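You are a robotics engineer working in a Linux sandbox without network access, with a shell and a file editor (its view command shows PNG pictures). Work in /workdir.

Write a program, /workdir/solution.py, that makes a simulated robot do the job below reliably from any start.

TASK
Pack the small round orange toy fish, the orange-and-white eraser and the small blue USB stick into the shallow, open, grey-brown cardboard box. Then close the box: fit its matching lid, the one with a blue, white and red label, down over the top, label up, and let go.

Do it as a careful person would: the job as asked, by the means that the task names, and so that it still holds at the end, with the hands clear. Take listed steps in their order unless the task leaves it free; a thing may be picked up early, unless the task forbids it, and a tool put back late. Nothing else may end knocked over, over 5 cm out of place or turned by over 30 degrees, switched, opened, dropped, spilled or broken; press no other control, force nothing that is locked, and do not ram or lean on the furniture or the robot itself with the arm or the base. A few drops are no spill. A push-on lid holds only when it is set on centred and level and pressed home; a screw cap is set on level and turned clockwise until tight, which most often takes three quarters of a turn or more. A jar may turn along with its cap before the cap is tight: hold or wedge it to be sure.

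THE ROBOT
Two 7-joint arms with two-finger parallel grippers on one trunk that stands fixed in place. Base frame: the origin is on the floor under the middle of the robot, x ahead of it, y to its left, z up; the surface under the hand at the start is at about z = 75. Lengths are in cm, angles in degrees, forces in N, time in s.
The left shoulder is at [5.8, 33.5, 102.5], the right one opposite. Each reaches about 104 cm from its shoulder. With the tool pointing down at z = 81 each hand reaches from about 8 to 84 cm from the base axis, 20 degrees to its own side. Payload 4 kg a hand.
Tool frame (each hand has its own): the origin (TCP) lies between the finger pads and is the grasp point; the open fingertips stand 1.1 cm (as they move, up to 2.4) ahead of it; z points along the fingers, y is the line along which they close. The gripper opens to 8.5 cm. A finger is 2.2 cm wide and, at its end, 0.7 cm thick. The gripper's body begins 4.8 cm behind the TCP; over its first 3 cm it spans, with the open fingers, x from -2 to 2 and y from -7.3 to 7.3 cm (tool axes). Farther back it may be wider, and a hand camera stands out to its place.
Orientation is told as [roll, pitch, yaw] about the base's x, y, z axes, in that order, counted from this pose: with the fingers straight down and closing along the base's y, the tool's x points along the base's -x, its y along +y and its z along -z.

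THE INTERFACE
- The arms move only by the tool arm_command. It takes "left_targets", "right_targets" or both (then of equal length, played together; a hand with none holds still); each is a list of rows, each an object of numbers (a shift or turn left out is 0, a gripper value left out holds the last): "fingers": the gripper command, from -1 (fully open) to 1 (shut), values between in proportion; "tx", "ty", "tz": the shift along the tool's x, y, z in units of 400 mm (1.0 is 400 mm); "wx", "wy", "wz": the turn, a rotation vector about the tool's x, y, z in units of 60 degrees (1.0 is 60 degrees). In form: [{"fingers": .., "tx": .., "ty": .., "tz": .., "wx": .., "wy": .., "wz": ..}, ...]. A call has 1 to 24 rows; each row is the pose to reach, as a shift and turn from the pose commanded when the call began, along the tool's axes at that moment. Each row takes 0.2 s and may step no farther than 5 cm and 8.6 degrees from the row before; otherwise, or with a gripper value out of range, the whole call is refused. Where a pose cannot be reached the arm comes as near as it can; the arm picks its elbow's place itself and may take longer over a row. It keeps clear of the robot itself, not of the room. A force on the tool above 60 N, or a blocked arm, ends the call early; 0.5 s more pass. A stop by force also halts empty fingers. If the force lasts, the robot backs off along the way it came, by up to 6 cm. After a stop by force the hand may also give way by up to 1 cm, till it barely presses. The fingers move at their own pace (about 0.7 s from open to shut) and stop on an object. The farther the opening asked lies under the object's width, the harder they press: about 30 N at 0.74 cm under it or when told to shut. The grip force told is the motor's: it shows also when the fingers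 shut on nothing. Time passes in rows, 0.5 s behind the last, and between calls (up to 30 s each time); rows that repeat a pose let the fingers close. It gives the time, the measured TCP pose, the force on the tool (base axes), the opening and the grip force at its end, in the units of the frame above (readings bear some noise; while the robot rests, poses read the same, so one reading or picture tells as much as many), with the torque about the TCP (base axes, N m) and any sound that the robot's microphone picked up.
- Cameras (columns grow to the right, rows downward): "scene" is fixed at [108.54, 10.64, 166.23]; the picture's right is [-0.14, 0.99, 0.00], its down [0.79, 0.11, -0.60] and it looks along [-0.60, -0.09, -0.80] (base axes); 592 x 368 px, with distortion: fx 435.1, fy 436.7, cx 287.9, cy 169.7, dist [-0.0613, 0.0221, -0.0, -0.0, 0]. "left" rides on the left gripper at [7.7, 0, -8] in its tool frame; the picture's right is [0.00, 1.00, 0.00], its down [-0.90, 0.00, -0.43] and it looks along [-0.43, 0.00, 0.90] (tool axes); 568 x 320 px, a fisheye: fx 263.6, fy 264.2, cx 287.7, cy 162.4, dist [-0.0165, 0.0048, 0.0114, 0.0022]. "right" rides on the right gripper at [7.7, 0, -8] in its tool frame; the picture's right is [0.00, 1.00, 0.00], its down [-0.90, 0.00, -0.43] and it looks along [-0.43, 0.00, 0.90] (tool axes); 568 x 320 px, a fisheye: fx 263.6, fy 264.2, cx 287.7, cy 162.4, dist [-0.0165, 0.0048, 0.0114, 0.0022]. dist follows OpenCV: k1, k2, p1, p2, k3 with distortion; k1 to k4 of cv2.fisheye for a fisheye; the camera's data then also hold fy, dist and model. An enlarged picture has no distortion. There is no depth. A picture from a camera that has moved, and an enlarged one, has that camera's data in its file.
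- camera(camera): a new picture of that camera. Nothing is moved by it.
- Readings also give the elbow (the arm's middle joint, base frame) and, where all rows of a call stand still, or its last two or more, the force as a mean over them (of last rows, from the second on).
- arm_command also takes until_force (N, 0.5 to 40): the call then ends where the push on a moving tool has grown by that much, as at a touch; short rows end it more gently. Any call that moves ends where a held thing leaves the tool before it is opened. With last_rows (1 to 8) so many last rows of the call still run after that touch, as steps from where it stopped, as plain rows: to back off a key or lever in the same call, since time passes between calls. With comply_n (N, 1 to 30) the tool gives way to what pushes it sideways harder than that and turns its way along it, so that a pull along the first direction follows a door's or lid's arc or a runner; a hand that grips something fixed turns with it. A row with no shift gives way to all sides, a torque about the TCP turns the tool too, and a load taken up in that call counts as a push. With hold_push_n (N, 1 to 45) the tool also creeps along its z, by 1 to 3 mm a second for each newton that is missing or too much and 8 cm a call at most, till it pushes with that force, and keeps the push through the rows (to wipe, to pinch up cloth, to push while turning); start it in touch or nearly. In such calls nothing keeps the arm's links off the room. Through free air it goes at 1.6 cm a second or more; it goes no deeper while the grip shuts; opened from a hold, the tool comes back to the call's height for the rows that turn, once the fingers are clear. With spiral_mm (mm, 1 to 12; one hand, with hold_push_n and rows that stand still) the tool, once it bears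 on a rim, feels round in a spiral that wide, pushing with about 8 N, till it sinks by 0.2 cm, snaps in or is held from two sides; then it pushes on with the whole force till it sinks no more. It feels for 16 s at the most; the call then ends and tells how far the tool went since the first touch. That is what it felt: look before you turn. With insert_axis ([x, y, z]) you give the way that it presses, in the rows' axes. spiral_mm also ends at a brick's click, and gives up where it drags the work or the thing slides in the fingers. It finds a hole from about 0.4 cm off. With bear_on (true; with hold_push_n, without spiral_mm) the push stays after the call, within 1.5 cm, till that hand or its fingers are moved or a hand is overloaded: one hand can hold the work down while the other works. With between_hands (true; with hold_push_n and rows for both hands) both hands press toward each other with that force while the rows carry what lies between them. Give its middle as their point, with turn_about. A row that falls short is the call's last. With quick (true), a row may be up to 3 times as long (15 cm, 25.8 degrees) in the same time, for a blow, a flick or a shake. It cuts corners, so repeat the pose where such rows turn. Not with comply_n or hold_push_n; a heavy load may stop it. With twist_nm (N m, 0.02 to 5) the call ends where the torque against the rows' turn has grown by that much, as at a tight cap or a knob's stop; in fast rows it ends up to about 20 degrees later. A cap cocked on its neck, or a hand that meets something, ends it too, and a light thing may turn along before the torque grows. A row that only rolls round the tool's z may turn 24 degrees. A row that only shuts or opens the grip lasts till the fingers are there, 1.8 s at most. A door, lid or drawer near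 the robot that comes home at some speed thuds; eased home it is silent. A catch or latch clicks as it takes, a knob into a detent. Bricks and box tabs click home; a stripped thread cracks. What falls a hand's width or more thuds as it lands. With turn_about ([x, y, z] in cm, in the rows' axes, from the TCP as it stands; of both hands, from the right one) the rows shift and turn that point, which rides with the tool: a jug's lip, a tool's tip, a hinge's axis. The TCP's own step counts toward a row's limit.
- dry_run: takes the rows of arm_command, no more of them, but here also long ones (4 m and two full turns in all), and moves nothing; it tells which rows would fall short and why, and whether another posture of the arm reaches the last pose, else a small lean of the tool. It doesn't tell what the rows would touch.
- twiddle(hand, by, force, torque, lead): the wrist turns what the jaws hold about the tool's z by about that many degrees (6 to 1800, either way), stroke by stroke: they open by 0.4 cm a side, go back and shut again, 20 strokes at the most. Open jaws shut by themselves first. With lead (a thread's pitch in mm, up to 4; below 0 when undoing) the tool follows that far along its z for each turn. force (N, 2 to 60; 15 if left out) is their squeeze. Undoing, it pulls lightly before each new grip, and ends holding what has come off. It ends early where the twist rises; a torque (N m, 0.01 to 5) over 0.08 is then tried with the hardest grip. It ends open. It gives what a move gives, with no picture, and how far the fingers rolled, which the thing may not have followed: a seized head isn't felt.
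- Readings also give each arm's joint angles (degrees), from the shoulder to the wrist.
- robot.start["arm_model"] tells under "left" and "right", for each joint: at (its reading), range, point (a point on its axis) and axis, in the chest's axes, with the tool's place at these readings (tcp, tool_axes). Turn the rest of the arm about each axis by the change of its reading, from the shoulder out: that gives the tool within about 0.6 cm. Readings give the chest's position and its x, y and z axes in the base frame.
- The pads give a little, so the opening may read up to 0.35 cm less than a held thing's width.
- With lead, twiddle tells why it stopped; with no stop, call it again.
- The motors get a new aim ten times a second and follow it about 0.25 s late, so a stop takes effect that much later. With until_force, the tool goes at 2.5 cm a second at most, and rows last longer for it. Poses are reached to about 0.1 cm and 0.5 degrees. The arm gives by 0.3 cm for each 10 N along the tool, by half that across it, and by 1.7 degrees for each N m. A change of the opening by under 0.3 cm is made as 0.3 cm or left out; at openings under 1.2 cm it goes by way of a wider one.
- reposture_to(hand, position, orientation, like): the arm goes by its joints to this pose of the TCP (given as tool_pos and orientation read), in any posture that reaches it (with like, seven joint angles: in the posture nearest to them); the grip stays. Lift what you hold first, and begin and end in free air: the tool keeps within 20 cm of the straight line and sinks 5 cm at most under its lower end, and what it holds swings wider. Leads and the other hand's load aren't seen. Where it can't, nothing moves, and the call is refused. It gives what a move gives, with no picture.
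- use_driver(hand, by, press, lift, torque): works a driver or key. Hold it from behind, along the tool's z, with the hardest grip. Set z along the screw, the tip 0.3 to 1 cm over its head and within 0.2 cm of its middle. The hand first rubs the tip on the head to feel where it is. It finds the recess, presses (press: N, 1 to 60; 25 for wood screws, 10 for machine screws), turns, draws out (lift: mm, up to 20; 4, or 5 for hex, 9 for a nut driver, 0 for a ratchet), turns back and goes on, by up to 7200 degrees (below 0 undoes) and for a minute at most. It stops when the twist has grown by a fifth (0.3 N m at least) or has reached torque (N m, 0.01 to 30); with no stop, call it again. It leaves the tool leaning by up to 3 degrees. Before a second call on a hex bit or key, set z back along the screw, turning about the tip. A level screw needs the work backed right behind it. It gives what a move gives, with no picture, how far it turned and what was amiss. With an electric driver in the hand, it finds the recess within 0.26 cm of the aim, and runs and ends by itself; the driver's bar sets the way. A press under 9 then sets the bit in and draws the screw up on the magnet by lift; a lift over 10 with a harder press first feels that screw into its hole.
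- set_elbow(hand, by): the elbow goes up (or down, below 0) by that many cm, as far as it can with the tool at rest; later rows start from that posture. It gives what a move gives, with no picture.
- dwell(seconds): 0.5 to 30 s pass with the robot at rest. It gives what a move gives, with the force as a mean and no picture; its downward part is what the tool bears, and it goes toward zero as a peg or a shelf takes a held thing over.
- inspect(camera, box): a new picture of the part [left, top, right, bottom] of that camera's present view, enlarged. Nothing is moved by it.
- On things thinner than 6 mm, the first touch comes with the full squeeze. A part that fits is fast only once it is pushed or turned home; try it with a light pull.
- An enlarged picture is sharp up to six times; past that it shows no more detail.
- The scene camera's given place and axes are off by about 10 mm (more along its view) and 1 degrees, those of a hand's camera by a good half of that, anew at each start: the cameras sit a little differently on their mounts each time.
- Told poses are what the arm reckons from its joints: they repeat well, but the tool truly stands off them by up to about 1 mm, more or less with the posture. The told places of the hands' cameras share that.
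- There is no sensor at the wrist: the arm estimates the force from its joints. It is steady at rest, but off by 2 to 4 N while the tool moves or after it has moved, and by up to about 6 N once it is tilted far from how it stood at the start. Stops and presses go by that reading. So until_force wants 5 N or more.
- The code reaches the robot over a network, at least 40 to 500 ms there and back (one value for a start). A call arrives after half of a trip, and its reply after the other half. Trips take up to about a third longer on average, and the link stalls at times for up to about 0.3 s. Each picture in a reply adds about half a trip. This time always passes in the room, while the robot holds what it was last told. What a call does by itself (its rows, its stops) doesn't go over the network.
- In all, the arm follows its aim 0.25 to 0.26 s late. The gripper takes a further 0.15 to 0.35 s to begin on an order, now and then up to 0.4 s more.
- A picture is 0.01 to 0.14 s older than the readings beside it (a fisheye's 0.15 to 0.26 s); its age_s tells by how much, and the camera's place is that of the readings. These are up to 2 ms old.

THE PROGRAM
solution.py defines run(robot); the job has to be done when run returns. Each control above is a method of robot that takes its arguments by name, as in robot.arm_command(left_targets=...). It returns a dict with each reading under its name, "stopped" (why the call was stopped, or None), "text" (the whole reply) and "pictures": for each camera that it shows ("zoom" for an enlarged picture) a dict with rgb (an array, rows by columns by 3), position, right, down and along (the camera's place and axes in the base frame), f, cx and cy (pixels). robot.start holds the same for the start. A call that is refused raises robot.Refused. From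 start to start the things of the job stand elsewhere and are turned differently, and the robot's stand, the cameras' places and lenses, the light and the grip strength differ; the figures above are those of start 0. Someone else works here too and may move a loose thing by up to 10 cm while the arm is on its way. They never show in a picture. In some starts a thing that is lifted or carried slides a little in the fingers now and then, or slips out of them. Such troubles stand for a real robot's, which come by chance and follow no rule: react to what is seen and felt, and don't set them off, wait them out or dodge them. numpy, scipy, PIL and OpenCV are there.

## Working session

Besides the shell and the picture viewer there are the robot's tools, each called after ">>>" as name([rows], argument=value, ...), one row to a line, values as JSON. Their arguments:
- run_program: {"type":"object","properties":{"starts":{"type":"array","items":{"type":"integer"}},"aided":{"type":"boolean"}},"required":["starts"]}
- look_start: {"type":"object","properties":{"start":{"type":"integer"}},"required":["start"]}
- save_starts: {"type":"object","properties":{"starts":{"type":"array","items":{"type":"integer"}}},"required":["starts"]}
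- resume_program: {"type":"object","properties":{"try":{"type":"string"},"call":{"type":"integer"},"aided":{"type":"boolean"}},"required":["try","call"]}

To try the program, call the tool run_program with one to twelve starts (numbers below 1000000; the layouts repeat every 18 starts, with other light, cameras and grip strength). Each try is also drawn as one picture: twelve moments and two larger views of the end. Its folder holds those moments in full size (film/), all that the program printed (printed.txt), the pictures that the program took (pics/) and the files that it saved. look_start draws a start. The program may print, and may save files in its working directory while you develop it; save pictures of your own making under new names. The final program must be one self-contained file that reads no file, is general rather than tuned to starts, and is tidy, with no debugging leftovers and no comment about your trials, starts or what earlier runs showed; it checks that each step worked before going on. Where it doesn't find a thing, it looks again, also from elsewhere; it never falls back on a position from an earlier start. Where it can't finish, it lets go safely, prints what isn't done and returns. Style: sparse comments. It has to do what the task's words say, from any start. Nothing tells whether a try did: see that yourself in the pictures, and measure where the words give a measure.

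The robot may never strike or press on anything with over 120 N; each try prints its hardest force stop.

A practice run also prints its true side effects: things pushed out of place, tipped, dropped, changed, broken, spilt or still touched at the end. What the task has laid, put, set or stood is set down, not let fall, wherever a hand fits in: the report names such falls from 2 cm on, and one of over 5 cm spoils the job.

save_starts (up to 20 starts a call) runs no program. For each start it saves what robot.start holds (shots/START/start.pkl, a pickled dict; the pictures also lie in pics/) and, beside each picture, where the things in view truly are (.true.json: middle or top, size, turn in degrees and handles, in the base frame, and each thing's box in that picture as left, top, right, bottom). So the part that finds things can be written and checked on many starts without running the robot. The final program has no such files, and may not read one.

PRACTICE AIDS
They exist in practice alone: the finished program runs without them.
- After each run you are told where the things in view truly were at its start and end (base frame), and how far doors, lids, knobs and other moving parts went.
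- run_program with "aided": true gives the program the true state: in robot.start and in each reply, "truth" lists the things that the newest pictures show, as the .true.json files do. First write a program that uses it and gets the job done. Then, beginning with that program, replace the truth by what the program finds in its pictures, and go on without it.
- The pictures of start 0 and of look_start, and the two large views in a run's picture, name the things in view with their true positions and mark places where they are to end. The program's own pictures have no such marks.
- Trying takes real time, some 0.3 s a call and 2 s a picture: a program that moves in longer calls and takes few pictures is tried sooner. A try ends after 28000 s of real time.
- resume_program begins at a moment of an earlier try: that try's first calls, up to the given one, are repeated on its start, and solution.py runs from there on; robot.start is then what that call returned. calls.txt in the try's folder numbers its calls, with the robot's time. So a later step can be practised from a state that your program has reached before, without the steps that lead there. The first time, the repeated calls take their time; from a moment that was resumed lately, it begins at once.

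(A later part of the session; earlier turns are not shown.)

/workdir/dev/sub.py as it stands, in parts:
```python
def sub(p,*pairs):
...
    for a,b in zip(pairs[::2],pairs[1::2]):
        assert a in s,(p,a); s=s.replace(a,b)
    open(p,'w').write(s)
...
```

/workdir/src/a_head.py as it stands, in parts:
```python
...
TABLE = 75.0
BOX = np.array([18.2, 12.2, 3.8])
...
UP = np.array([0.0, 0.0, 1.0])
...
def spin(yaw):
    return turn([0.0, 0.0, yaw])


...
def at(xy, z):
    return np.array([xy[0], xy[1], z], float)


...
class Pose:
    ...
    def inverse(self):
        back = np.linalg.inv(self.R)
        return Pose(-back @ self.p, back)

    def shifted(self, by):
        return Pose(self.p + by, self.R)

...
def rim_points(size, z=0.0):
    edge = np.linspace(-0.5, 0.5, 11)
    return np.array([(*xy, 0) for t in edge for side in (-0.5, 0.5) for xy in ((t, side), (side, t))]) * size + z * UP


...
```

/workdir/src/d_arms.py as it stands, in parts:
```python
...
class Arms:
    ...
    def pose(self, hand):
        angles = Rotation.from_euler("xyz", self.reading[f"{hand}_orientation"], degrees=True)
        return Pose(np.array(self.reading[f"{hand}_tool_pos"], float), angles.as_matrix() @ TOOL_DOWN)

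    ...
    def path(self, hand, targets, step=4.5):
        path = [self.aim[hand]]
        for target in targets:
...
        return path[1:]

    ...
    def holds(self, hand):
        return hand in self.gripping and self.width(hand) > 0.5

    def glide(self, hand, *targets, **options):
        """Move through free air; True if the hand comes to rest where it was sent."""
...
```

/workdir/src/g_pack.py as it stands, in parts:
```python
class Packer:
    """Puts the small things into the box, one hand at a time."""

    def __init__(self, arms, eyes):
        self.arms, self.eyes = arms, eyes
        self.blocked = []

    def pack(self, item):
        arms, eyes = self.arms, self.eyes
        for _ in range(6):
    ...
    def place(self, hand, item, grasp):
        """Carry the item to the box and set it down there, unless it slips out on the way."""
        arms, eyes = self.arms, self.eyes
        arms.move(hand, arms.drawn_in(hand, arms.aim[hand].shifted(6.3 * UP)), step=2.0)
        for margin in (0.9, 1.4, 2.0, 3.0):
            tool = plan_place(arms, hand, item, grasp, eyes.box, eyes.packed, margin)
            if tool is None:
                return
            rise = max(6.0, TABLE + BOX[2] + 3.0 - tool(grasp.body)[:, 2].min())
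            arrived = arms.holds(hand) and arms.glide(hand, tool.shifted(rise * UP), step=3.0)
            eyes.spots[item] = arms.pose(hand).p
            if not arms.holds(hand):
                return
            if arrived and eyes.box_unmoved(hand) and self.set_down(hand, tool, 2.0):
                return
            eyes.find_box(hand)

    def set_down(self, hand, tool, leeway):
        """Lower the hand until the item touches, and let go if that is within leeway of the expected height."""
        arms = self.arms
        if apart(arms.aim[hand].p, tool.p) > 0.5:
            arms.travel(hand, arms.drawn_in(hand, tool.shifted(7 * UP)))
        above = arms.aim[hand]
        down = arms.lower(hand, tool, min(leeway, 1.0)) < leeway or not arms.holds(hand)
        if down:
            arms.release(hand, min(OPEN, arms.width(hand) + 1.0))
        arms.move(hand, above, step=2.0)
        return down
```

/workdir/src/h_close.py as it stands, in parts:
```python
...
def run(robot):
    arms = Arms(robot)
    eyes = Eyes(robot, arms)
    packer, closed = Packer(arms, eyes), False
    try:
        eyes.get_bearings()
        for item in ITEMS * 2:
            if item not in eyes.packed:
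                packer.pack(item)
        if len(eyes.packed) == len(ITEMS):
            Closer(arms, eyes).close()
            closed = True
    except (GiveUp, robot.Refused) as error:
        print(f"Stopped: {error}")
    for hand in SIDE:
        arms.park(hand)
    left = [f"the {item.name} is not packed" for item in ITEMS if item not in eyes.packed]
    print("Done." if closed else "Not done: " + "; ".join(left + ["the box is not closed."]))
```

```bash
cd /workdir && cat src/a_head.py src/d_arms.py src/e_plan.py
```

```text
"""Pack the toy fish, the eraser and the USB stick into the box, then close it with its lid.

The lid is wider than a gripper opens, so it is carried between the open fingers of both hands.
Lengths are in cm, angles in degrees, positions in the base frame.
"""
from dataclasses import dataclass
from itertools import product

import cv2
import numpy as np
from scipy import ndimage
from scipy.optimize import least_squares
from scipy.spatial.transform import Rotation

TABLE = 75.0
BOX = np.array([18.2, 12.2, 3.8])
LID = np.array([19.0, 13.0, 1.9])
CARD = 0.25
BOX_FLOOR = 0.35
SEATED = TABLE + BOX[2] + CARD - LID[2]
AREA = (28.0, 92.0, -82.0, 62.0)

SIDE = {"left": 1, "right": -1}
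UP = np.array([0.0, 0.0, 1.0])
TOOL_DOWN = np.diag([-1.0, 1.0, -1.0])
CAMERA_AT = np.array([7.7, 0.0, -8.0])
OPEN = 8.5


class GiveUp(Exception):
    pass


def turn(vector):
    return Rotation.from_rotvec(vector, degrees=True).as_matrix()


def turn_of(matrix):
    return Rotation.from_matrix(matrix).as_rotvec(degrees=True)


def spin(yaw):
    return turn([0.0, 0.0, yaw])


def heading(vector):
    return float(np.degrees(np.arctan2(vector[1], vector[0])))


def wrap(angle, period=360.0):
    return (angle + period / 2) % period - period / 2


def at(xy, z):
    return np.array([xy[0], xy[1], z], float)


def level_unit(vector):
    return at(vector, 0.0) / np.hypot(vector[0], vector[1])


def apart(a, b):
    return float(np.hypot(a[0] - b[0], a[1] - b[1]))


@dataclass
class Pose:
    p: np.ndarray
    R: np.ndarray

    def __call__(self, points):
        return np.asarray(points, float) @ self.R.T + self.p

    def __matmul__(self, other):
        return Pose(self(other.p), self.R @ other.R)

    def inverse(self):
        back = np.linalg.inv(self.R)
        return Pose(-back @ self.p, back)

    def shifted(self, by):
        return Pose(self.p + by, self.R)

    def nudged(self, six):
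        return self @ Pose(np.asarray(six[:3], float), turn(six[3:]))

    def turned(self, angle):
        return self.nudged([0, 0, 0, 0, 0, angle])

    @property
    def yaw(self):
        """The heading of x; for a tool, which points down, that of -x."""
        return heading(self.R[:, 0] * np.sign(self.R[2, 2]))

    @property
    def tilt(self):
        return float(np.degrees(np.arccos(min(1.0, abs(self.R[2, 2])))))


def upright(pose, z):
    return Pose(at(pose.p, z), spin(pose.yaw))


def rim_points(size, z=0.0):
    edge = np.linspace(-0.5, 0.5, 11)
    return np.array([(*xy, 0) for t in edge for side in (-0.5, 0.5) for xy in ((t, side), (side, t))]) * size + z * UP


def tip_ahead(width):
    """How far the fingertips stand ahead of the TCP at this opening."""
    return float(np.interp(width, [0, 2.6, 3.8, 5.1, 6.4, 8.5], [2.4, 2.38, 2.28, 2.08, 1.8, 1.1]))


def finger_outline(width, side):
    """Points on one finger, in the tool frame, from its tip up to the knuckle."""
    tip, points = tip_ahead(width), []
    for back, half, thick in ((0, 1.1, 0.7), (2.0, 1.2, 1.4), (3.8, 1.4, 2.3), (5.3, 2.0, 3.1)):
        points += [(x, side * (width / 2 + y), tip - back) for x in (-half, 0, half) for y in (0, thick)]
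    return np.array(points)


WRIST_BACK = 31.0
EASY_STRETCH, FULL_STRETCH = 68.0, 72.0
EASY_FOLD, FULL_FOLD = 31.0, 25.0
CLEAR_Z = TABLE + 10.0
MID_YAW = 110.0


def tool_turn(yaw, lean=0.0):
    """Fingers down; a lean tips them toward the camera's side and so raises the camera."""
    return spin(yaw) @ turn([0.0, lean, 0.0]) @ TOOL_DOWN


def finger_command(width):
    return float(np.clip(1 - 2 * width / OPEN, -1, 1))


def between(start, end, step, angle_step, around=0.0):
    """Poses on the straight way to end, with the yaw kept within 180 degrees of around."""
    flip = TOOL_DOWN if start.R[2, 2] < 0 else np.eye(3)
    yaws = [around + wrap(pose.yaw - around) for pose in (start, end)]
    tilts = [turn_of(spin(-yaw) @ pose.R @ flip) for yaw, pose in zip(yaws, (start, end))]
    angle = np.linalg.norm(tilts[1] - tilts[0] + (yaws[1] - yaws[0]) * UP)
    count = int(max(1, np.ceil(np.linalg.norm(end.p - start.p) / step), np.ceil(angle / angle_step)))
    return [
        Pose(
            start.p + u * (end.p - start.p),
            spin(yaws[0] + u * (yaws[1] - yaws[0])) @ turn(tilts[0] + u * (tilts[1] - tilts[0])) @ flip,
        )
        for u in np.arange(1, count + 1) / count
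    ]


class Arms:
    """Moves the hands to poses in the base frame and keeps track of what was commanded."""

    def __init__(self, robot):
        self.robot, self.reading, self.gripping = robot, robot.start, set()
        self.aim = {hand: self.pose(hand) for hand in SIDE}
        chest, model = np.array(robot.start["chest position"]), robot.start["arm_model"]
        self.shoulder = {hand: chest + model[hand]["point"][1] for hand in SIDE}

    def pose(self, hand):
        angles = Rotation.from_euler("xyz", self.reading[f"{hand}_orientation"], degrees=True)
        return Pose(np.array(self.reading[f"{hand}_tool_pos"], float), angles.as_matrix() @ TOOL_DOWN)

    def width(self, hand):
        return self.reading[f"{hand}_width"]

    def stretch(self, hand, p, R=TOOL_DOWN):
        return np.linalg.norm(p - WRIST_BACK * R[:, 2] - self.shoulder[hand], axis=-1)

    def wrist_roll(self, hand, p, yaw):
        """The yaw counted from where the last joint ends, in the direction in which it is free."""
        return MID_YAW + wrap(SIDE[hand] * yaw - MID_YAW) - SIDE[hand] * heading(p - self.shoulder[hand])

    def yaw_for_roll(self, hand, p, roll):
        return heading(p - self.shoulder[hand]) + SIDE[hand] * roll

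    def drawn_in(self, hand, pose):
        while self.stretch(hand, pose.p, pose.R) > FULL_STRETCH - 1:
            pose = pose.shifted(0.5 * level_unit(self.shoulder[hand] - pose.p))
        return pose

    def rows(self, paths, width=None):
        fingers = {} if width is None else {"fingers": finger_command(width)}
        targets = {}
        for hand, path in paths.items():
            steps = [self.aim[hand].inverse() @ pose for pose in path]
            values = [np.concatenate([step.p / 40, turn_of(step.R) / 60]).tolist() for step in steps]
            targets[f"{hand}_targets"] = [dict(zip(("tx", "ty", "tz", "wx", "wy", "wz"), v), **fingers) for v in values]
        return targets

    def reachable(self, paths):
        return "fall short" not in self.robot.dry_run(**self.rows(paths))["text"]

    def follow(self, paths, width=None, **options):
        """Play the paths together; False if the robot stopped on the way or an arm fell short."""
        for first in range(0, len(next(iter(paths.values()))), 24):
            part = {hand: path[first : first + 24] for hand, path in paths.items()}
            self.reading = self.robot.arm_command(**self.rows(part, width), **options)
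            if self.reading["stopped"] or self.fell_short():
                self.aim.update({hand: self.stopped_at(hand, path) for hand, path in part.items()})
                return False
            self.aim.update({hand: path[-1] for hand, path in part.items()})
        return True

    def fell_short(self, hand=""):
        return f"{hand} hand out of reach" in self.reading["text"]

    def stopped_at(self, hand, path):
        """The commanded pose after a stop: on the path after a touch, else the measured one."""
        now, why = self.pose(hand), self.reading["stopped"]
        if self.fell_short(hand) or why and "row's line" not in why:
            return now
        return min(self.path(hand, path, 0.03), key=lambda pose: np.linalg.norm(pose.p - now.p))

    def move_both(self, targets, step, rest=0, **options):
        """Move both hands straight to their targets in the same time."""
        count = max(len(self.path(hand, [target], step)) for hand, target in targets.items())
        parts, paths = [*np.arange(1, count + 1) / count] + [1.0] * rest, {}
        for hand, target in targets.items():
            start = self.aim[hand]
            swing = turn_of(start.R.T @ target.R)
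            paths[hand] = [Pose(start.p + u * (target.p - start.p), start.R @ turn(u * swing)) for u in parts]
        return self.follow(paths, **options)

    def path(self, hand, targets, step=4.5):
        path = [self.aim[hand]]
        for target in targets:
            path += between(path[-1], target, step, 8.0, MID_YAW * SIDE[hand])
        return path[1:]

    def move(self, hand, *targets, step=4.5, rest=0, width=None, **options):
        path = self.path(hand, targets, step)
        return self.follow({hand: path + path[-1:] * rest}, width, **options)

    def lower(self, hand, target, leeway, step=1.0):
        """Go down until the hand touches; the height left to the target. An early touch may be noise, so try twice."""
        for _ in range(2):
            self.move(hand, target, step=step, until_force=6)
            if self.fell_short():
                return np.inf
            if (left := self.pose(hand).p[2] - target.p[2]) < leeway:
                break
        return left

    def shut(self, hand):
        self.gripping.add(hand)
        self.follow({hand: [self.aim[hand]] * 2}, 0.0)

    def release(self, hand, width):
        self.gripping.discard(hand)
        self.follow({hand: [self.aim[hand]] * 2}, width)

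    def holds(self, hand):
        return hand in self.gripping and self.width(hand) > 0.5

    def glide(self, hand, *targets, **options):
        """Move through free air; True if the hand comes to rest where it was sent."""
        if not self.move(hand, *targets, rest=2, **options):
            return False
        if not self.stands_at(hand, targets[-1], 0.2):
            self.follow({hand: [self.aim[hand]]})
        self.aim[hand] = self.pose(hand)
        return self.stands_at(hand, targets[-1], 0.7)

    def stands_at(self, hand, target, within):
        error = self.pose(hand).inverse() @ target
        return np.linalg.norm(error.p) < within and np.linalg.norm(turn_of(error.R)) < 4 * within

    def travel(self, hand, target):
        """Go to the target through the free air over the things on the table."""
        for attempt in range(3):
            if attempt == 2 or self.twisted(hand):
                self.reposture(hand, target)
            now = self.aim[hand]
            rise = [now.shifted((CLEAR_Z - now.p[2]) * UP)] if now.p[2] < CLEAR_Z - 1 else []
            arrived = self.glide(hand, *rise, target, width=None if self.holds(hand) else OPEN)
            if arrived and not self.twisted(hand):
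                break
        return arrived

    def usual_posture(self, hand, pose):
        return [0, 30, 0, 80, 0, 70, float(np.clip(175 - self.wrist_roll(hand, pose.p, pose.yaw), -170, 170))]

    def twisted(self, hand):
        """Whether the shoulder or the wrist has flipped into a posture that runs into the joints' ends."""
        joints, usual = self.reading[f"{hand}_joint angles"], self.usual_posture(hand, self.pose(hand))
        return joints[1] < 0 or abs(joints[4]) > 100 or abs(joints[6] - usual[6]) > 110

    def reposture(self, hand, target):
        """Take up the usual posture, well over the target."""
        high = (Pose(at(pose.p, max(pose.p[2], CLEAR_Z + 10)), pose.R) for pose in (self.aim[hand], target))
        start, end = (self.drawn_in(hand, pose) for pose in high)
        self.move(hand, start)
        angles = Rotation.from_matrix(end.R @ TOOL_DOWN).as_euler("xyz", degrees=True)
        try:
            self.reading = self.robot.reposture_to(
                hand=hand, position=end.p.tolist(), orientation=angles.tolist(), like=self.usual_posture(hand, end)
            )
        except self.robot.Refused:
            return
        self.aim[hand] = self.pose(hand) if self.reading["stopped"] else end

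    def park(self, hand):
        side = SIDE[hand]
        target = Pose(np.array([37.0, 61.0 * side, TABLE + 25]), tool_turn(90.0 * side))
        if apart(self.aim[hand].p, target.p) > 2:
            self.travel(hand, target)

    def nearer_hand(self, spot):
        return min(SIDE, key=lambda hand: apart(spot, self.shoulder[hand]))

    def make_room_for(self, hand):
        self.park("right" if hand == "left" else "left")


CLASP_LEAN = 22.0
CLASP_HEIGHT = 1.2
CLASP_GAP = 1.2
SQUEEZE = 0.55
WOBBLE = 1.2
CARRY_Z = TABLE + 5.2


class Clutter:
    """Distances to whatever stands on the table, and to the table's edge."""

    def __init__(self, views, grid, ignored, fringe):
        self.grid = grid
        free = np.zeros(grid.shape, bool)
        for view in views:
            rgb, seen = view.from_above(grid, TABLE)
            free |= bare(rgb) & seen
        free = cv2.morphologyEx(free.astype(np.uint8), cv2.MORPH_OPEN, grid.disc(0.5))
        labels, _ = ndimage.label(free)
        wide = free * (np.bincount(labels.ravel())[labels] * grid.step**2 > 100)
        table = np.zeros(grid.shape, np.uint8)
        if wide.any():
            cv2.fillConvexPoly(table, cv2.convexHull(cv2.findNonZero(wide)), 1)
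        self.inland = ndimage.distance_transform_edt(table) * grid.step
        labels, _ = ndimage.label(ndimage.binary_opening((self.inland > 0.8) & (free == 0) & ~ignored, np.ones((2, 2))))
        # What only fringes an ignored thing is its shadow.
        remote = ndimage.distance_transform_edt(~ignored) * grid.step > fringe
        self.taken = np.isin(labels, labels[remote & (labels > 0)])

    def distances(self, extra=False):
        taken = self.taken | extra
        if not taken.any():
            return np.full(self.grid.shape, 99.0)
        return (ndimage.distance_transform_edt(~taken) - ndimage.distance_transform_edt(taken)) * self.grid.step


def both_fingers(width):
    return np.vstack([finger_outline(width, side) for side in (1, -1)])


def strain(stretch):
    over = np.maximum(stretch - EASY_STRETCH, 0) + np.maximum(EASY_FOLD - stretch, 0)
    return np.where((stretch > FULL_STRETCH) | (stretch < FULL_FOLD), np.inf, 0.15 * over**2)


def tool_over(spot, yaw, lean, width, gap):
    """The tool with its fingertips' middle over the spot, and their lowest corner gap above it."""
    R = tool_turn(yaw, lean)
    tip = spot + (gap + 1.1 * np.sin(np.radians(lean))) * UP
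    return Pose(tip - tip_ahead(width) * R[:, 2], R)


@dataclass
class Grasp:
    tool: Pose
    opening: float
    width: float
    body: np.ndarray  # points around the held item, in the tool frame


def plan_pick(arms, hand, item, seen, clutter, box, blocked):
    """A grasp with room for the fingers: across the item or, in a tight spot, along it."""
    outline = seen.pose(rim_points(at(item.room, 0.0), item.patch_height / 2))
    if item is FISH:
        ways = [(twist, 0.0, item.patch[1], abs(twist) / 40) for twist in range(-60, 61, 20)]
    else:
        ways = [(twist, shift, item.patch[1], abs(twist) / 15 + abs(shift)) for twist in (-8, 0, 8) for shift in (-1, 0, 1)]
        ways.append((90, item.tail / 2, item.patch[0] + item.tail, 2.5))
    grid, options = clutter.grid, []
    free = clutter.distances(grid.covered(box, BOX))
    for (twist, shift, width, cost), flip, lean in product(ways, (0, 180), (0, 12, 24)):
        tool = tool_over(seen.pose([shift, 0, 0]), seen.pose.yaw + flip + twist, lean, width, item.gap)
        roll = arms.wrist_roll(hand, tool.p, tool.yaw)
        clearance = grid.lookup(free, tool(both_fingers(width + 1.2)), 9.0).min()
        cost += 3 * max(0.0, 1.0 - clearance) + lean / 8 + roll / 400 + strain(arms.stretch(hand, tool.p, tool.R))
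        cost += sum(5 for other in blocked if apart(other.p, tool.p) < 2.5 and abs(wrap(other.yaw - tool.yaw, 180)) < 25)
        if 5 < roll < 250 and np.isfinite(cost):
            body = np.clip(tool.inverse()(outline), [-9, -width / 2, -9], [9, width / 2, 9])
            options.append((cost, Grasp(tool, min(OPEN, width + np.clip(0.8 + clearance, 1.2, 2.4)), width, body)))
    return min(options, key=lambda option: option[0])[1] if options else None


def plan_place(arms, hand, item, grasp, box, packed, margin):
    """A free place on the box's floor, toward one end, where the fingers fit between the walls."""
    spots = Grid(-7, 7.1, -3.5, 3.6, 0.5).xy.reshape(-1, 2)
    body = np.vstack([both_fingers(grasp.width + 1.0), grasp.body])
    others = [
        box.inverse()(seen.pose([along, 0, 0]))[:2]
        for other, seen in packed.items()
        for along in np.linspace(-1, 1, 7) * (other.room[0] / 2 - 1.3)
    ]
    best = (np.inf, None)
    for roll, lean in product(range(10, 250, 10), (0, 12, 24, 32)):
        tool = tool_over(np.zeros(3), arms.yaw_for_roll(hand, box.p, roll), lean, grasp.width, item.gap - 0.05)
        points = tool(body)
        points = spots[:, None] + (points[points[:, 2] < BOX[2] + 0.6] @ box.R)[:, :2]
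        clearance = (BOX[:2] / 2 - CARD - np.abs(points)).min((1, 2))
        if others:
            clearance = np.minimum(clearance, np.linalg.norm(points[:, :, None] - others, axis=-1).min((1, 2)) - 1.4)
        places = box(np.column_stack([spots, np.full(len(spots), BOX_FLOOR)])) + tool.p
        turning = abs(roll - arms.wrist_roll(hand, box.p, arms.aim[hand].yaw))
        cost = 6 * np.maximum(margin - clearance, 0) - 0.25 * np.abs(spots[:, 0]) + turning / 200
        cost = cost + abs(lean - grasp.tool.tilt) / 8 + strain(arms.stretch(hand, places + 7 * UP, tool.R))
        if cost.min() < best[0]:
            best = (cost.min(), Pose(places[cost.argmin()], tool.R))
    return best[1]


def clasp_frame(block, axis):
    """The block's frame, turned so that its long (0) or short (1) axis points to the left hand."""
    quarter = axis if abs(wrap(block.yaw + 90 * axis - 100)) <= 90 else axis + 2
    return block.turned(90 * quarter)


def clasp(frame, axis, gap):
    """Both hands, leaning outward, with their open fingertips gap cm off opposite sides of the lid."""
    hands = {}
    for hand, side in SIDE.items():
        R = tool_turn(90 - 90 * side, CLASP_LEAN)
        contact = np.array([side * (LID[axis] / 2 + gap), 0.0, CLASP_HEIGHT])
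        hands[hand] = frame @ Pose(contact - R @ [1.1, 0.0, tip_ahead(OPEN)], R)
    return hands


def clasp_cost(arms, block, axis, shifts, grid, room, least):
    """How awkward the two-handed hold is with the block shifted by each of shifts."""
    frame = clasp_frame(block, axis)
    cost, clearance = ((wrap(frame.yaw - 100)) / 55) ** 4, np.inf
    for hand, tool in clasp(frame, axis, CLASP_GAP).items():
        fingers = tool(both_fingers(OPEN))
        clearance = np.minimum(clearance, grid.lookup(room, fingers + shifts[:, None], 0.0).min(1))
        cost = cost + np.maximum(*(strain(arms.stretch(hand, tool.p + shifts + z * UP, tool.R)) for z in (1, 6)))
        cost = cost + 20 * (not 10 < arms.wrist_roll(hand, tool.p + shifts.mean(0), tool.yaw) < 300)
    return np.where(clearance < least, np.inf, cost + 0.6 * np.clip(2.0 - clearance, 0, 3))


def slide_is_clear(poses, grid, room):
    """The lid keeps its distance from other things, or at least comes no nearer than it was."""
    rim = rim_points(LID)
    least = min(1.0, grid.lookup(room, poses[0](rim)).min() - 0.3)
    for start, end in zip(poses, poses[1:]):
        turning = abs(wrap(end.yaw - start.yaw)) > 1
        points = [pose(rim) for pose in between(start, end, 2.0, 8.0, start.yaw)]
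        if grid.lookup(room, points).min() < (max(least, 0.4) + WOBBLE if turning else least):
            return False
    return True


def plan_lid(arms, lid, box, clutter, barred, slides):
    """Choose the axis to hold the lid by, and the poses to slide it through first, if any."""
    grid, still = clutter.grid, np.zeros((1, 3))
    room = clutter.distances(grid.covered(box, BOX))
    at_box = [clasp_cost(arms, box, axis, still, grid, clutter.distances(), -99)[0] + 30 * barred.count(axis) for axis in (0, 1)]
    on_table = lid.p[2] == TABLE
    options = [
        (at_box[axis] + clasp_cost(arms, lid, axis, still, grid, room, least)[0] + extra, axis, None)
        for axis, (least, extra) in product((0, 1), ((0.6, 0), (-99, 20)))
    ]
    shifts = Grid(-20, 20.1, -24, 36.1, 2.0).xy.reshape(-1, 2)
    shifts = np.column_stack([shifts, np.zeros(len(shifts))])
    shifts = shifts[grid.lookup(clutter.inland, lid.p + shifts) > 4.5]
    overhang = np.maximum(8.0 - grid.lookup(clutter.inland, lid.p + shifts), 0)
    for axis, angle in product((0, 1), range(-105, 106, 15)):
        if on_table and len(shifts):
            turned = lid.turned(angle)
            cost = at_box[axis] + clasp_cost(arms, turned, axis, shifts, grid, room, 1.5)
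            cost += 2.0 + 2.5 * slides**2 + overhang + np.linalg.norm(shifts, axis=1) / 10 + abs(angle) / 40 + 0.5 * (angle != 0)
            options += [(cost[i], axis, turned.shifted(shifts[i])) for i in np.flatnonzero(np.isfinite(cost))]
    for cost, axis, goal in sorted(options, key=lambda option: option[0]):
        if not np.isfinite(cost):
            break
        if goal is None:
            return axis, []
        for corner in (Pose(goal.p, lid.R), Pose(lid.p, goal.R)):
            if slide_is_clear([lid, corner, goal], grid, room):
                return axis, [corner, goal]
    return None, []


def hooked(rim, axis, corner, offset, rise):
    """The lid with one inner corner at an offset from the box's corner, sloping up by rise along both sides."""
    lid, box = ((size[[axis, 1 - axis]] / 2) for size in (LID, BOX))
    slope = np.degrees(rise / (2 * lid)) * corner
    R = turn([-slope[1], slope[0], 0.0])
    return rim @ Pose(at(corner * (box + offset[:2]), offset[2]) - R @ at(corner * (lid - CARD), 0.0), R)
```

```bash
cd /workdir && cat dev/t_common.py | head -50; ls shots | head -50; cat shots/0/pics/*scene*.true.json | head -c 2500; cat src/f_eyes.py
```

```text
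import sys,os,json,pickle,glob
sys.path.insert(0,'/workdir')
src=''.join(open(f).read() for f in sorted(glob.glob('/workdir/src/*.py')))
exec(compile(src,'src','exec'))
np.set_printoptions(precision=2, suppress=True, linewidth=150)
def start_views(s):
    d=pickle.load(open(f'/workdir/shots/{s}/start.pkl','rb')); M={k:np.zeros(6) for k in('scene','left','right')}; V={}
    for c in M:
        tool=None if c=='scene' else Pose(np.array(d[c+'_tool_pos']),Rotation.from_euler('xyz',d[c+'_orientation'],degrees=True).as_matrix()@TOOL_DOWN)
        V[c]=View(d['pictures'][c],c,M,tool)
    T={}
    for c in M:
        for t in json.load(open(f'/workdir/shots/{s}/pics/000_{c}.true.json'))['things']: T.setdefault(t['name'],t)
    return V,T
STARTS=sorted(int(x) for x in os.listdir('/workdir/shots'))
def show(path,rows):
    rows=[np.hstack([(np.clip(i if i.ndim==3 else np.dstack([i]*3),0,1.27)*200).astype(np.uint8) for i in r]) for r in rows]
    cv2.imwrite(path,np.vstack(rows)[...,::-1])
def run_views(run):
    out=[]
    for p,c,m,t,w,*T in pickle.load(open(glob.glob(f'/workdir/runs/{run}*/views.pkl')[0],'rb')):
        p=dict(p); p['rgb']=cv2.imdecode(p['rgb'],1); out.append((p,c,m,None if t is None else Pose(*t),w,{{'toy fish':'fish','eraser':'eraser','usb stick':'usb','flat cardboard box':'box','cardboard box lid':'lid'}[k]:v for k,v in T[0].items()} if T else {}))
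    return out
def overlay(v,pose,size,z=1.5,mount=None):
    im=cv2.resize((np.clip(v.rgb,0,1.3)/1.3)**0.6*255,None,fx=z,fy=z,interpolation=cv2.INTER_CUBIC).clip(0,255).astype(np.uint8)
    e=Edges(v,pose,mount,size,0); o,w=e.match(0.8)
    for q,k in zip(e.pixels,w): cv2.circle(im,tuple(((q+.5)*z-.5).round().astype(int).tolist()),1,(0,255,0) if k>0.2 else (255,0,0),-1)
    return im[...,::-1]
def sheet(ims,cols,path='/workdir/view/m.png'):
    ims=list(ims)+[ims[0]*0]*(-len(ims)%cols)
    cv2.imwrite(path,np.vstack([np.hstack(ims[k:k+cols]) for k in range(0,len(ims),cols)]))
class FakeRobot:
    def __init__(s,n): s.start=pickle.load(open(f'/workdir/shots/{n}/start.pkl','rb'))
0
1
10
11
12
13
14
15
16
17
18
19
2
20
21
22
23
24
25
26
27
28
29
3
30
31
32
33
34
35
4
40
5
50
6
7
8
9
{"time_s": 0.0, "things": [{"name": "toy fish", "centre": [60.3, 0.2, 76.5], "size": [2.9, 2.4, 3.0], "yaw": -140.0, "tilt": 0, "foot_top_z": [75.0, 78.0], "box": [267, 221, 280, 237]}, {"name": "flat cardboard box", "centre": [46.8, 3.4, 76.9], "size": [18.2, 12.2, 3.8], "yaw": 107.0, "tilt": 0, "foot_top_z": [75.0, 78.8], "box": [257, 154, 337, 210]}, {"name": "eraser", "centre": [60.9, 8.7, 75.6], "size": [6.2, 2.2, 1.2], "yaw": 120.0, "tilt": 0, "foot_top_z": [75.0, 76.2], "box": [296, 229, 323, 246]}, {"name": "usb stick", "centre": [72.1, 38.3, 75.4], "size": [1.8, 0.8, 4.0], "yaw": -70.0, "tilt": 90, "foot_top_z": [75.0, 75.8], "box": [433, 291, 449, 317]}, {"name": "cardboard box lid", "centre": [49.2, -36.7, 75.9], "size": [19.0, 13.0, 1.9], "yaw": 107.0, "tilt": 0, "foot_top_z": [75.0, 76.9], "box": [99, 146, 178, 200]}, {"name": "spare power adapter", "centre": [57.0, 28.0, 77.6], "size": [4.5, 5.5, 5.2], "yaw": -90.0, "tilt": 0, "foot_top_z": [75.0, 80.2], "box": [384, 212, 407, 245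]}, {"name": "patch lead plug", "centre": [69.7, 29.8, 75.5], "size": [1.0, 1.0, 3.6], "yaw": -171.0, "tilt": 90, "foot_top_z": [75.0, 76.0], "box": [393, 283, 409, 288]}, {"name": "recorder record key", "centre": [75.5, 18.4, 80.6], "handles": [[75.5, 18.4, 80.9]], "moves": "slides", "axis": [0.0, 0.0, -1.0], "now": -0.0, "shut_open": [0.0, 0.3], "box": [344, 288, 356, 304]}, {"name": "patch lead", "centre": [69.3, 17.9, 75.3], "corners": [[70.0, 28.0, 75.5], [70.0, 28.0, 75.5], [68.5, 7.5, 75.5], [68.5, 7.5, 75.5]], "top_z": 75.5, "box": [300, 266, 393, 290]}, {"name": "recorder play key", "centre": [75.5, 15.7, 80.6], "handles": [[75.5, 15.7, 80.9]], "moves": "slides", "axis": [0.0, 0.0, -1.0], "now": -0.0, "shut_open": [0.0, 0.3], "box": [330, 286, 343, 302]}, {"name": "recorder rewind key", "centre": [75.5, 13.0, 80.6], "handles": [[75.5, 13.0, 80.9]], "moves": "slides", "axis": [0.0, 0.0, -1.0], "now": -0.0, "shut_open": [0.0, 0.3], "box": [317, 284, 330, 300]}, {"name": "recorder forward key", "centre": [75.5, 10.3, 80.6], "handles": [[75.5, 10.3, 80.9]], "moves": "slides", "axis": [0.0, 0.0, -1.0], "now": -0.0, "shut_open": [0.0, 0.3], "box": [304, 283, 316, 299]}, {"name": "recorder stop key", "centre": [75.5, 7.6, 80.6], "handles": [[75.5, 7.6, 80.9]], "moves": "slides", "axis": [0.0, 0.0, -1.0], "now": -0.0, "shut_open": [0.0, 0.3], "box": [291, 281, 304, 296]}, {"name": "patch lead plug", "centre": [68.1, 5.7, 75.5], "size": [1.0, 1.0, 3.6], "yaw": -11.0,class Eyes:
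    """Takes the pictures and keeps what is known about where things are."""

    def __init__(self, robot, arms):
        self.robot, self.arms = robot, arms
        self.mounts = {camera: np.zeros(6) for camera in ("scene", *SIDE)}
        self.calibrated = set()
        self.box = self.lid = self.last_view = None
        self.spots, self.packed = {}, {}

    def view(self, camera, picture=None):
        if picture is None:
            picture = self.robot.camera(camera=camera)["pictures"][camera]
        if camera == "scene":
            return View(picture, camera, self.mounts)
        self.last_view = View(picture, camera, self.mounts, self.arms.pose(camera), self.arms.width(camera))
        return self.last_view

    def look(self, hand, spot, height=27.0, rolls=range(20, 201, 15), across=None, aside=0.0):
        """A picture of the spot from the hand's camera: from above, or aslant where the arm is too short."""
        arms, options, spot = self.arms, [], at(spot, TABLE)
        now = arms.wrist_roll(hand, spot, arms.aim[hand].yaw)
        hinge = np.cross(level_unit(spot - arms.shoulder[hand]), UP)
        for roll, slant in product(rolls, range(0, 41, 5)):
            yaw = arms.yaw_for_roll(hand, spot, roll)
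            R = tool_turn(yaw, 10.0)
            upright = Pose(spin(yaw) @ [-0.08 * height, aside, height] - R @ CAMERA_AT, R)
            pose = arms.drawn_in(hand, wanted := Pose(spot, turn(slant * hinge)) @ upright)
            cost = slant / 6 + abs(roll - now) / 50 + 2 * apart(pose.p, wanted.p) + 5 * max(0.0, CLEAR_Z - pose.p[2])
            options.append((cost + (0 if across is None else 2 * np.cos(np.radians(yaw - across)) ** 2), pose))
        arms.make_room_for(hand)
        arms.travel(hand, min(options, key=lambda option: option[0])[1])
        return self.view(hand)

    def search(self):
        """Sets of fresh pictures, each from another place."""
        yield [self.view(camera) for camera in self.mounts]
        for hand, x, y in (("left", 54, 22), ("right", 54, -12), ("right", 54, -48), ("left", 48, -4), ("left", 70, 36)):
            yield [self.look(hand, (x, y), 38.0, [20]), self.view("scene")]

    def get_bearings(self):
        views = [self.view(camera, picture) for camera, picture in self.robot.start["pictures"].items()]
        for item in ITEMS:
            self.spots[item] = next(iter(self.likely_spots(views, item)), None)
        self.box, self.lid = (next(iter(self.likely_blocks(views, size)), None) for size in (BOX, LID))
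        self.find_lid()
        self.check_box("left")

    def likely_blocks(self, views, size):
        found = [entry for view in views for entry in find_rectangles(view, size)]
        found.sort(key=lambda entry: -entry[0] - sum(score**2 for score, pose in found if apart(pose.p, entry[1].p) < 6))
        poses = [pose for _, pose in found]
        return [pose for i, pose in enumerate(poses) if all(apart(pose.p, other.p) > 8 for other in poses[:i])]

    def likely_spots(self, views, item):
        found = [seen for view in views for seen in self.sight(view, Grid(*AREA, 0.2), 3.5)[item]]
        spots = [seen.p for seen in sorted(found, key=lambda seen: seen.misfit)]
        return [spot for i, spot in enumerate(spots) if all(apart(spot, other) > 5 for other in spots[:i])]

    def find_lid(self):
        self.lid = self.locate(LID, self.lid, "right")

    def find_box(self, hand):
        """Measure the box anew; what lies in it is taken to have gone along."""
        old, self.box = self.box, self.locate(BOX, self.box, hand)
        if self.packed:
            moved = Pose(self.box.p, spin(old.yaw + wrap(self.box.yaw - old.yaw, 180))) @ old.inverse()
            self.packed = {item: Sighting(moved @ seen.pose, seen.misfit) for item, seen in self.packed.items()}

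    def locate(self, size, guess, hand):
        """The pose of the box or the lid, measured from close by."""
        pose = guess and self.measure(size, guess, hand)
        for views in () if pose else self.search():
            for rough in self.likely_blocks(views, size)[:2]:
                pose = pose or self.measure(size, rough, hand)
            if pose:
                break
        if not pose:
            raise GiveUp(f"the {'lid' if size is LID else 'box'} can't be found")
        return pose

    def measure(self, size, guess, hand):
        for _ in range(3):
            view = self.look(hand, guess.p, 27.0 + guess.p[2] - TABLE, across=guess.yaw)
            floors = (TABLE, SEATED + 1) if size is LID and hand in self.calibrated else (TABLE,)
            roughs = [pose for floor in floors for _, pose in find_rectangles(view, size, floor)[:2]]
            roughs = [pose for pose in roughs if apart(pose.p, guess.p) < 18]
            if roughs and hand not in self.calibrated:
                if apart(roughs[0].p, guess.p) < 5 and not self.calibrate(hand, size, roughs[0]):
                    continue
            elif hand in self.calibrated:
                fit = best_fit(fit_block([view], pose, size, ASKEW if size is LID else ROUGH) for pose in [guess] + roughs)
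                if fit.good and apart(fit.pose.p, guess.p) < 5:
                    return self.settled(fit.pose, [view]) if size is LID else fit.pose
                roughs = [fit.pose] if fit.good else roughs
            if not roughs:
                return None
            guess = roughs[0]
        return None

    def calibrate(self, hand, size, pose):
        """Find how the camera really sits on the hand, from views of one block at three yaws."""
        stations = [(20, 4.0), (105, -4.0), (190, 0.0)]
        if self.arms.wrist_roll(hand, pose.p, self.arms.aim[hand].yaw) > 105:
            stations.reverse()
        views = [self.look(hand, pose.p, rolls=[roll], aside=aside) for roll, aside in stations]
        fit = fit_block(views, pose, size, calibrate=True)
        if fit.good and fit.shares.min() > 0.3 and np.abs(fit.mount / MOUNT).max() < 4:
            self.mounts[hand] = fit.mount
            self.calibrated.add(hand)
        return hand in self.calibrated

    @staticmethod
    def settled(lid, views):
        """The lid's pose, made level if it lies on the table."""
        if abs(lid.p[2] - TABLE) > 0.5 or lid.tilt > 3:
            return lid
        return fit_block(views, upright(lid, TABLE), LID, KNOWN).pose

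    def lid_unmoved(self, hands):
        """Whether these hands' cameras show the lid where it was; its pose is refined if so."""
        fit = fit_block([self.view(hand) for hand in hands], self.lid, LID, KNOWN if self.lid.p[2] == TABLE else HELD)
        if fit.good:
            self.lid = fit.pose
        return fit.good

    def lid_under(self, hand):
        return fit_block([self.view(hand)], self.lid, LID, HELD).shares[0] > 0.2

    def box_unmoved(self, hand):
        return fit_block([self.view(hand)], self.box, BOX, KNOWN).shares[0] > 0.32

    def in_box(self, spot):
        return bool((np.abs(self.box.inverse()(spot)[:2]) < BOX[:2] / 2 - 0.5).all())

    def sight(self, view, grid, limit=3.0):
        found = find_items(view, grid, self.box, limit)
        label = None if self.lid is None else self.lid(at(LABEL_AT, LID[2]))
        return {item: [seen for seen in found[item] if label is None or apart(seen.p, label) > 3] for item in ITEMS}

    def check_box(self, hand):
        """Note which things lie in the box."""
        self.find_box(hand)
        found = self.sight(self.last_view, Grid.around(self.box.p, 13, 0.1))
        self.packed = {item: seen for item in ITEMS for seen in found[item][::-1] if self.in_box(seen.p)}
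        self.spots.update({item: seen.p for item, seen in self.packed.items()})

    def hand_for(self, spot):
        """The hand that best reaches both the spot and the box."""

        def effort(hand):
            there, box = (self.arms.stretch(hand, at(p, TABLE + 8)) - EASY_STRETCH for p in (spot, self.box.p))
            return 4 * max(there, 0) + max(box, 0) + apart(self.arms.aim[hand].p, spot) / 100

        return min(SIDE, key=effort)

    def item_near(self, item, spot):
        for _ in range(2):
            found = self.sight(self.look(self.hand_for(spot), spot, 23.0), Grid.around(spot, 16, 0.1))[item]
            if not found or apart(found[0].p, spot) < 5:
                break
            spot = found[0].p
        return found[0] if found else None

    def find_item(self, item):
        seen = self.spots[item] is not None and self.item_near(item, self.spots[item])
        for views in () if seen else self.search():
            for spot in self.likely_spots(views, item)[:2]:
                seen = seen or self.item_near(item, spot)
            if seen:
                break
        return seen or None
```

```bash
cd /workdir/dev && cat > t_gap.py <<'E'
from t_common import *
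for s in range(18):
    T={}
    for c in ('scene','left','right'):
        for t in json.load(open(f'/workdir/shots/{s}/pics/000_{c}.true.json'))['things']: T.setdefault(t['name'],t)
    b=T['flat cardboard box']; B=Pose(at(b['centre'],0),spin(b['yaw']))
    out=[]
    for n,t in T.items():
        if 'size' in t and t.get('foot_top_z',[0,0])[1]>79.0:
            P=Pose(at(t['centre'],0),spin(t['yaw']))
            q=B.inverse()(P(rim_points(np.array(t['size'],float))))
            d=np.linalg.norm(np.maximum(np.abs(q[:,:2])-BOX[:2]/2,0),axis=1).min()
            out.append((n,round(d,1),t['foot_top_z'][1]))
    print(s,out)
E
python3 t_gap.py
```

```text
0 [('spare power adapter', np.float64(12.6), 80.2)]
1 [('spare power adapter', np.float64(30.4), 80.2)]
2 [('spare power adapter', np.float64(19.2), 80.2)]
3 [('spare power adapter', np.float64(36.1), 80.2)]
4 [('spare power adapter', np.float64(33.3), 80.2)]
5 [('spare power adapter', np.float64(27.0), 80.2)]
6 [('spare power adapter', np.float64(22.8), 80.2)]
7 [('spare power adapter', np.float64(15.2), 80.2)]
8 [('spare power adapter', np.float64(11.3), 80.2)]
9 [('spare power adapter', np.float64(16.4), 80.2)]
10 [('spare power adapter', np.float64(32.0), 80.2)]
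11 [('spare power adapter', np.float64(21.4), 80.2)]
12 [('spare power adapter', np.float64(25.1), 80.2)]
13 [('spare power adapter', np.float64(17.2), 80.2)]
14 [('spare power adapter', np.float64(27.5), 80.2)]
15 [('spare power adapter', np.float64(15.1), 80.2)]
16 [('spare power adapter', np.float64(9.0), 80.2)]
17 [('spare power adapter', np.float64(29.8), 80.2)]
```

```bash
cd /workdir/dev && cp -r ../src ../src_021 && cat > p.py <<'E'
from sub import *
sub('src/g_pack.py',
'''arms.aim[hand].shifted(6.3 * UP)), step=2.0)''','''arms.aim[hand].shifted(ITEM_LIFT * UP)), step=2.0)''',
'''            rise = max(6.0, TABLE + BOX[2] + 3.0 - tool(grasp.body)[:, 2].min())
            arrived = arms.holds(hand) and arms.glide(hand, tool.shifted(rise * UP), step=3.0)
''','''            arrived = arms.holds(hand) and arms.glide(hand, *self.way_in(hand, tool, grasp), step=3.2)
''',
'''    def set_down(self, hand, tool, leeway):
''','''    def way_in(self, hand, tool, grasp):
        """The way to a pose over the tool's: clear of the things on the table, then low over the box's rim."""
        rise = max(4.7, TABLE + BOX[2] + 1.6 - tool(grasp.body)[:, 2].min())
        sink = max(ITEM_LIFT - rise, 0.0)
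        way = self.arms.path(hand, [tool.shifted((rise + sink) * UP)], 2.9)
        outside = np.abs(self.eyes.box.inverse()([pose.p for pose in way])[:, :2]) - BOX[:2] / 2
        near = np.clip(1.5 - outside.max(1) / 4, 0, 1)
        return [pose.shifted(-sink * share * UP) for pose, share in zip(way, near)]

    def set_down(self, hand, tool, leeway):
''',
'''class Packer:
''','''ITEM_LIFT = 6.3


class Packer:
''')
sub('src/h_close.py','except (GiveUp, robot.Refused) as error:','except Exception as error:')
E
python3 p.py && cd .. && cat dev/sub.py && cat dev/hook.py | head -80 && cat build.sh && awk 'length>120{print FILENAME": "FNR": "length}' src/*.py
```

```text
def sub(p,*pairs):
    p='/workdir/'+p.replace('../',''); s=open(p).read()
    for a,b in zip(pairs[::2],pairs[1::2]):
        assert a in s,(p,a); s=s.replace(a,b)
    open(p,'w').write(s)
def cut(p,a,b,new):
    p='/workdir/'+p.replace('../',''); s=open(p).read(); i=s.index(a); j=s.index(b,i) if b else len(s)
    open(p,'w').write(s[:i]+new+s[j:])


# ---- dev tracing
np.set_printoptions(precision=2, suppress=True, linewidth=200)
_LOG=open('log.txt','w'); _J=[]; _T={}; _D=[0]
def _f(x):
    if isinstance(x,Pose): return f'<{x.p} y{(x.yaw if x.R[2,2]>0 else heading(-x.R[:,0])):.1f} t{x.tilt:.1f}>'
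    if isinstance(x,Fit): return f'Fit({_f(x.pose)} sh{x.shares} sl{x.slack:.3f} {x.mount if x.mount is not None else ""} {"good" if x.good else "BAD"})'
    if isinstance(x,Sighting): return f'S({x.p[:2]} y{x.pose.yaw:.0f} m{x.misfit:.1f})'
    if isinstance(x,Grasp): return f'G({_f(x.tool)} o{x.opening:.1f} {x.width})'
    if isinstance(x,Item): return x.name
    if isinstance(x,View): return 'v'+x.camera+str(getattr(x,'n',''))
    for n in ('ROUGH','KNOWN','HELD','ASKEW'):
        if x is globals()[n]: return n
    if isinstance(x,(list,tuple)): return '['+' '.join(map(_f,x))+']'
    if isinstance(x,dict): return ' '.join(f'{_f(k)}={_f(v)}' for k,v in x.items() if not(isinstance(v,list) and not v))
    if x is BOX: return 'BOX'
    if x is LID: return 'LID'
    if isinstance(x,(np.ndarray,str,int,bool,np.bool_,type(None))): return str(x)
    if isinstance(x,float): return f'{x:.2f}'
    return ''
def _log(s):
    t=_J[0].arms.reading['t'] if _J else 0
    _LOG.write(f'{t:6.1f} '+' '*_D[0]+s+'\n'); _LOG.flush()
def _wrap(fn,name,enter=False):
    def w(*a,**k):
        if enter: _log(f'> {name} {_f(a)}')
        _D[0]+=1
        try: r=fn(*a,**k)
        finally: _D[0]-=1
        _log(f'{name} {"" if enter else _f(a)+_f(k)} -> {_f(r)}'); return r
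    return w
for _n in('fit_block','plan_pick','plan_place','plan_lid'): globals()[_n]=_wrap(globals()[_n],_n)
for _c in [c for c in globals().values() if isinstance(c,type) and c.__name__ in('Hold','Eyes','Packer','Closer')]:
    for _n in('locate','find_item','pick','place','slide_lid','put_lid_on','press_home','fit_over','deliver','put_back','calibrate'):
        if _n in _c.__dict__: setattr(_c,_n,_wrap(_c.__dict__[_n],_n,True))
    for _n in('touch_lid','take','box_unmoved','lid_unmoved','lid_under','see_past_lid','item_near','set_down'):
        if _n in _c.__dict__: setattr(_c,_n,_wrap(_c.__dict__[_n],_n))
_gl=Arms.glide
def _glide(s,h,*t,**k):
    r=_gl(s,h,*t,**k)
    if not r: _log(f'NOT ARRIVED {h} {_f(t[-1])} {_f(s.pose(h))} q{s.reading[h+"_joint angles"]}')
    elif s.twisted(h): _log(f'TWISTED {h} {_f(s.pose(h))} q{s.reading[h+"_joint angles"]}')
    return r
Arms.glide=_glide
_N={'toy fish':'fish','eraser':'eraser','usb stick':'usb','flat cardboard box':'box','cardboard box lid':'lid'}
class _R:
    def __init__(s,r): s.r=r; s.start=r.start; s.Refused=r.Refused; s.n=0; s.pics={}
    def __getattr__(s,n):
        def call(**k):
            r=getattr(s.r,n)(**k); s.n+=1
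            if n=='camera':
                for t in r.get('truth',[]):
                    v=(t['centre'],t.get('yaw'),t.get('tilt'))
                    if t['name'] in _N and _T.get(t['name'])!=v: _T[t['name']]=v; _log(f'TRUTH {_N[t["name"]]} {v}')
            if r.get('stopped') and not s.pics: s.pics=1; _log('FULL '+r['stopped'])
            if r.get('stopped'): _log(f'STOP call {s.n}: {r["stopped"][:110]} L{r["left_tool_pos"]} R{r["right_tool_pos"]} w{r["left_width"]},{r["right_width"]}')
            elif n=='arm_command' and len([1 for x in k if x.endswith('targets')])==2: _log(f'two call {s.n}: L{r["left_tool_pos"]} F{r["left_force"]} R{r["right_tool_pos"]} F{r["right_force"]}')
            elif n=='arm_command' and any(x.get('fingers')==1 for v in k.values() if isinstance(v,list) for x in v): _log(f'grip call {s.n}: w {r["left_width"]},{r["right_width"]} f {r["left_gripper_force"]},{r["right_gripper_force"]}')
            for h in SIDE:
                if n=='arm_command' and h+'_targets' in k and r[h+'_joint angles'][1]<8: _log(f'LOWQ2 {h} {r[h+"_tool_pos"]} {r[h+"_joint angles"]}')
            if n=='reposture_to': _log(f'REPOSTURE {k} {r[k["hand"]+"_joint angles"]} {r[k["hand"]+"_tool_pos"]}')
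            if n=='dry_run': _log('dry '+r['text'][:300])
            for l in r.get('text','').split('\n'):
                if n=='arm_command' and 'out of reach' in l: _log(f'SHORT call {s.n} '+l)
                if 'sound' in l or 'heard' in l or 'microphone' in l: _log('SOUND '+l)
            return r
        return call
_VS=[]
_vi=View.__init__
def _vinit(s,picture,camera,mounts,tool=None,width=OPEN):
    _vi(s,picture,camera,mounts,tool,width); s.n=len(_VS); _VS.append((picture,camera,{k:v.copy() for k,v in mounts.items()},None if tool is None else (tool.p,tool.R),width,dict(_T)))
View.__init__=_vinit
_cb=Eyes.check_box
def _cb2(s,h): _cb(s,h); _log('packed '+_f(s.packed))
Eyes.check_box=_cb2
_ji=Eyes.__init__
def _jinit(s,*r): _ji(s,*r); _J.append(s)
Eyes.__init__=_jinit
_run=run
#!/bin/bash
cd /workdir; cat src/*.py > solution.py; [ "$1" = final ] || cat dev/hook.py >> solution.py; python3 -c "import runpy,os; os.chdir('/tmp'); runpy.run_path('/workdir/solution.py')"
src/c_find.py: 56: 124
src/c_find.py: 145: 121
src/c_find.py: 146: 122
src/c_find.py: 251: 124
src/c_find.py: 254: 121
src/c_find.py: 255: 140
src/e_plan.py: 67: 124
src/e_plan.py: 76: 121
src/e_plan.py: 153: 129
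src/e_plan.py: 167: 129
src/f_eyes.py: 38: 121
src/f_eyes.py: 51: 121
src/f_eyes.py: 92: 123
src/g_pack.py: 47: 124
src/h_close.py: 109: 126
```

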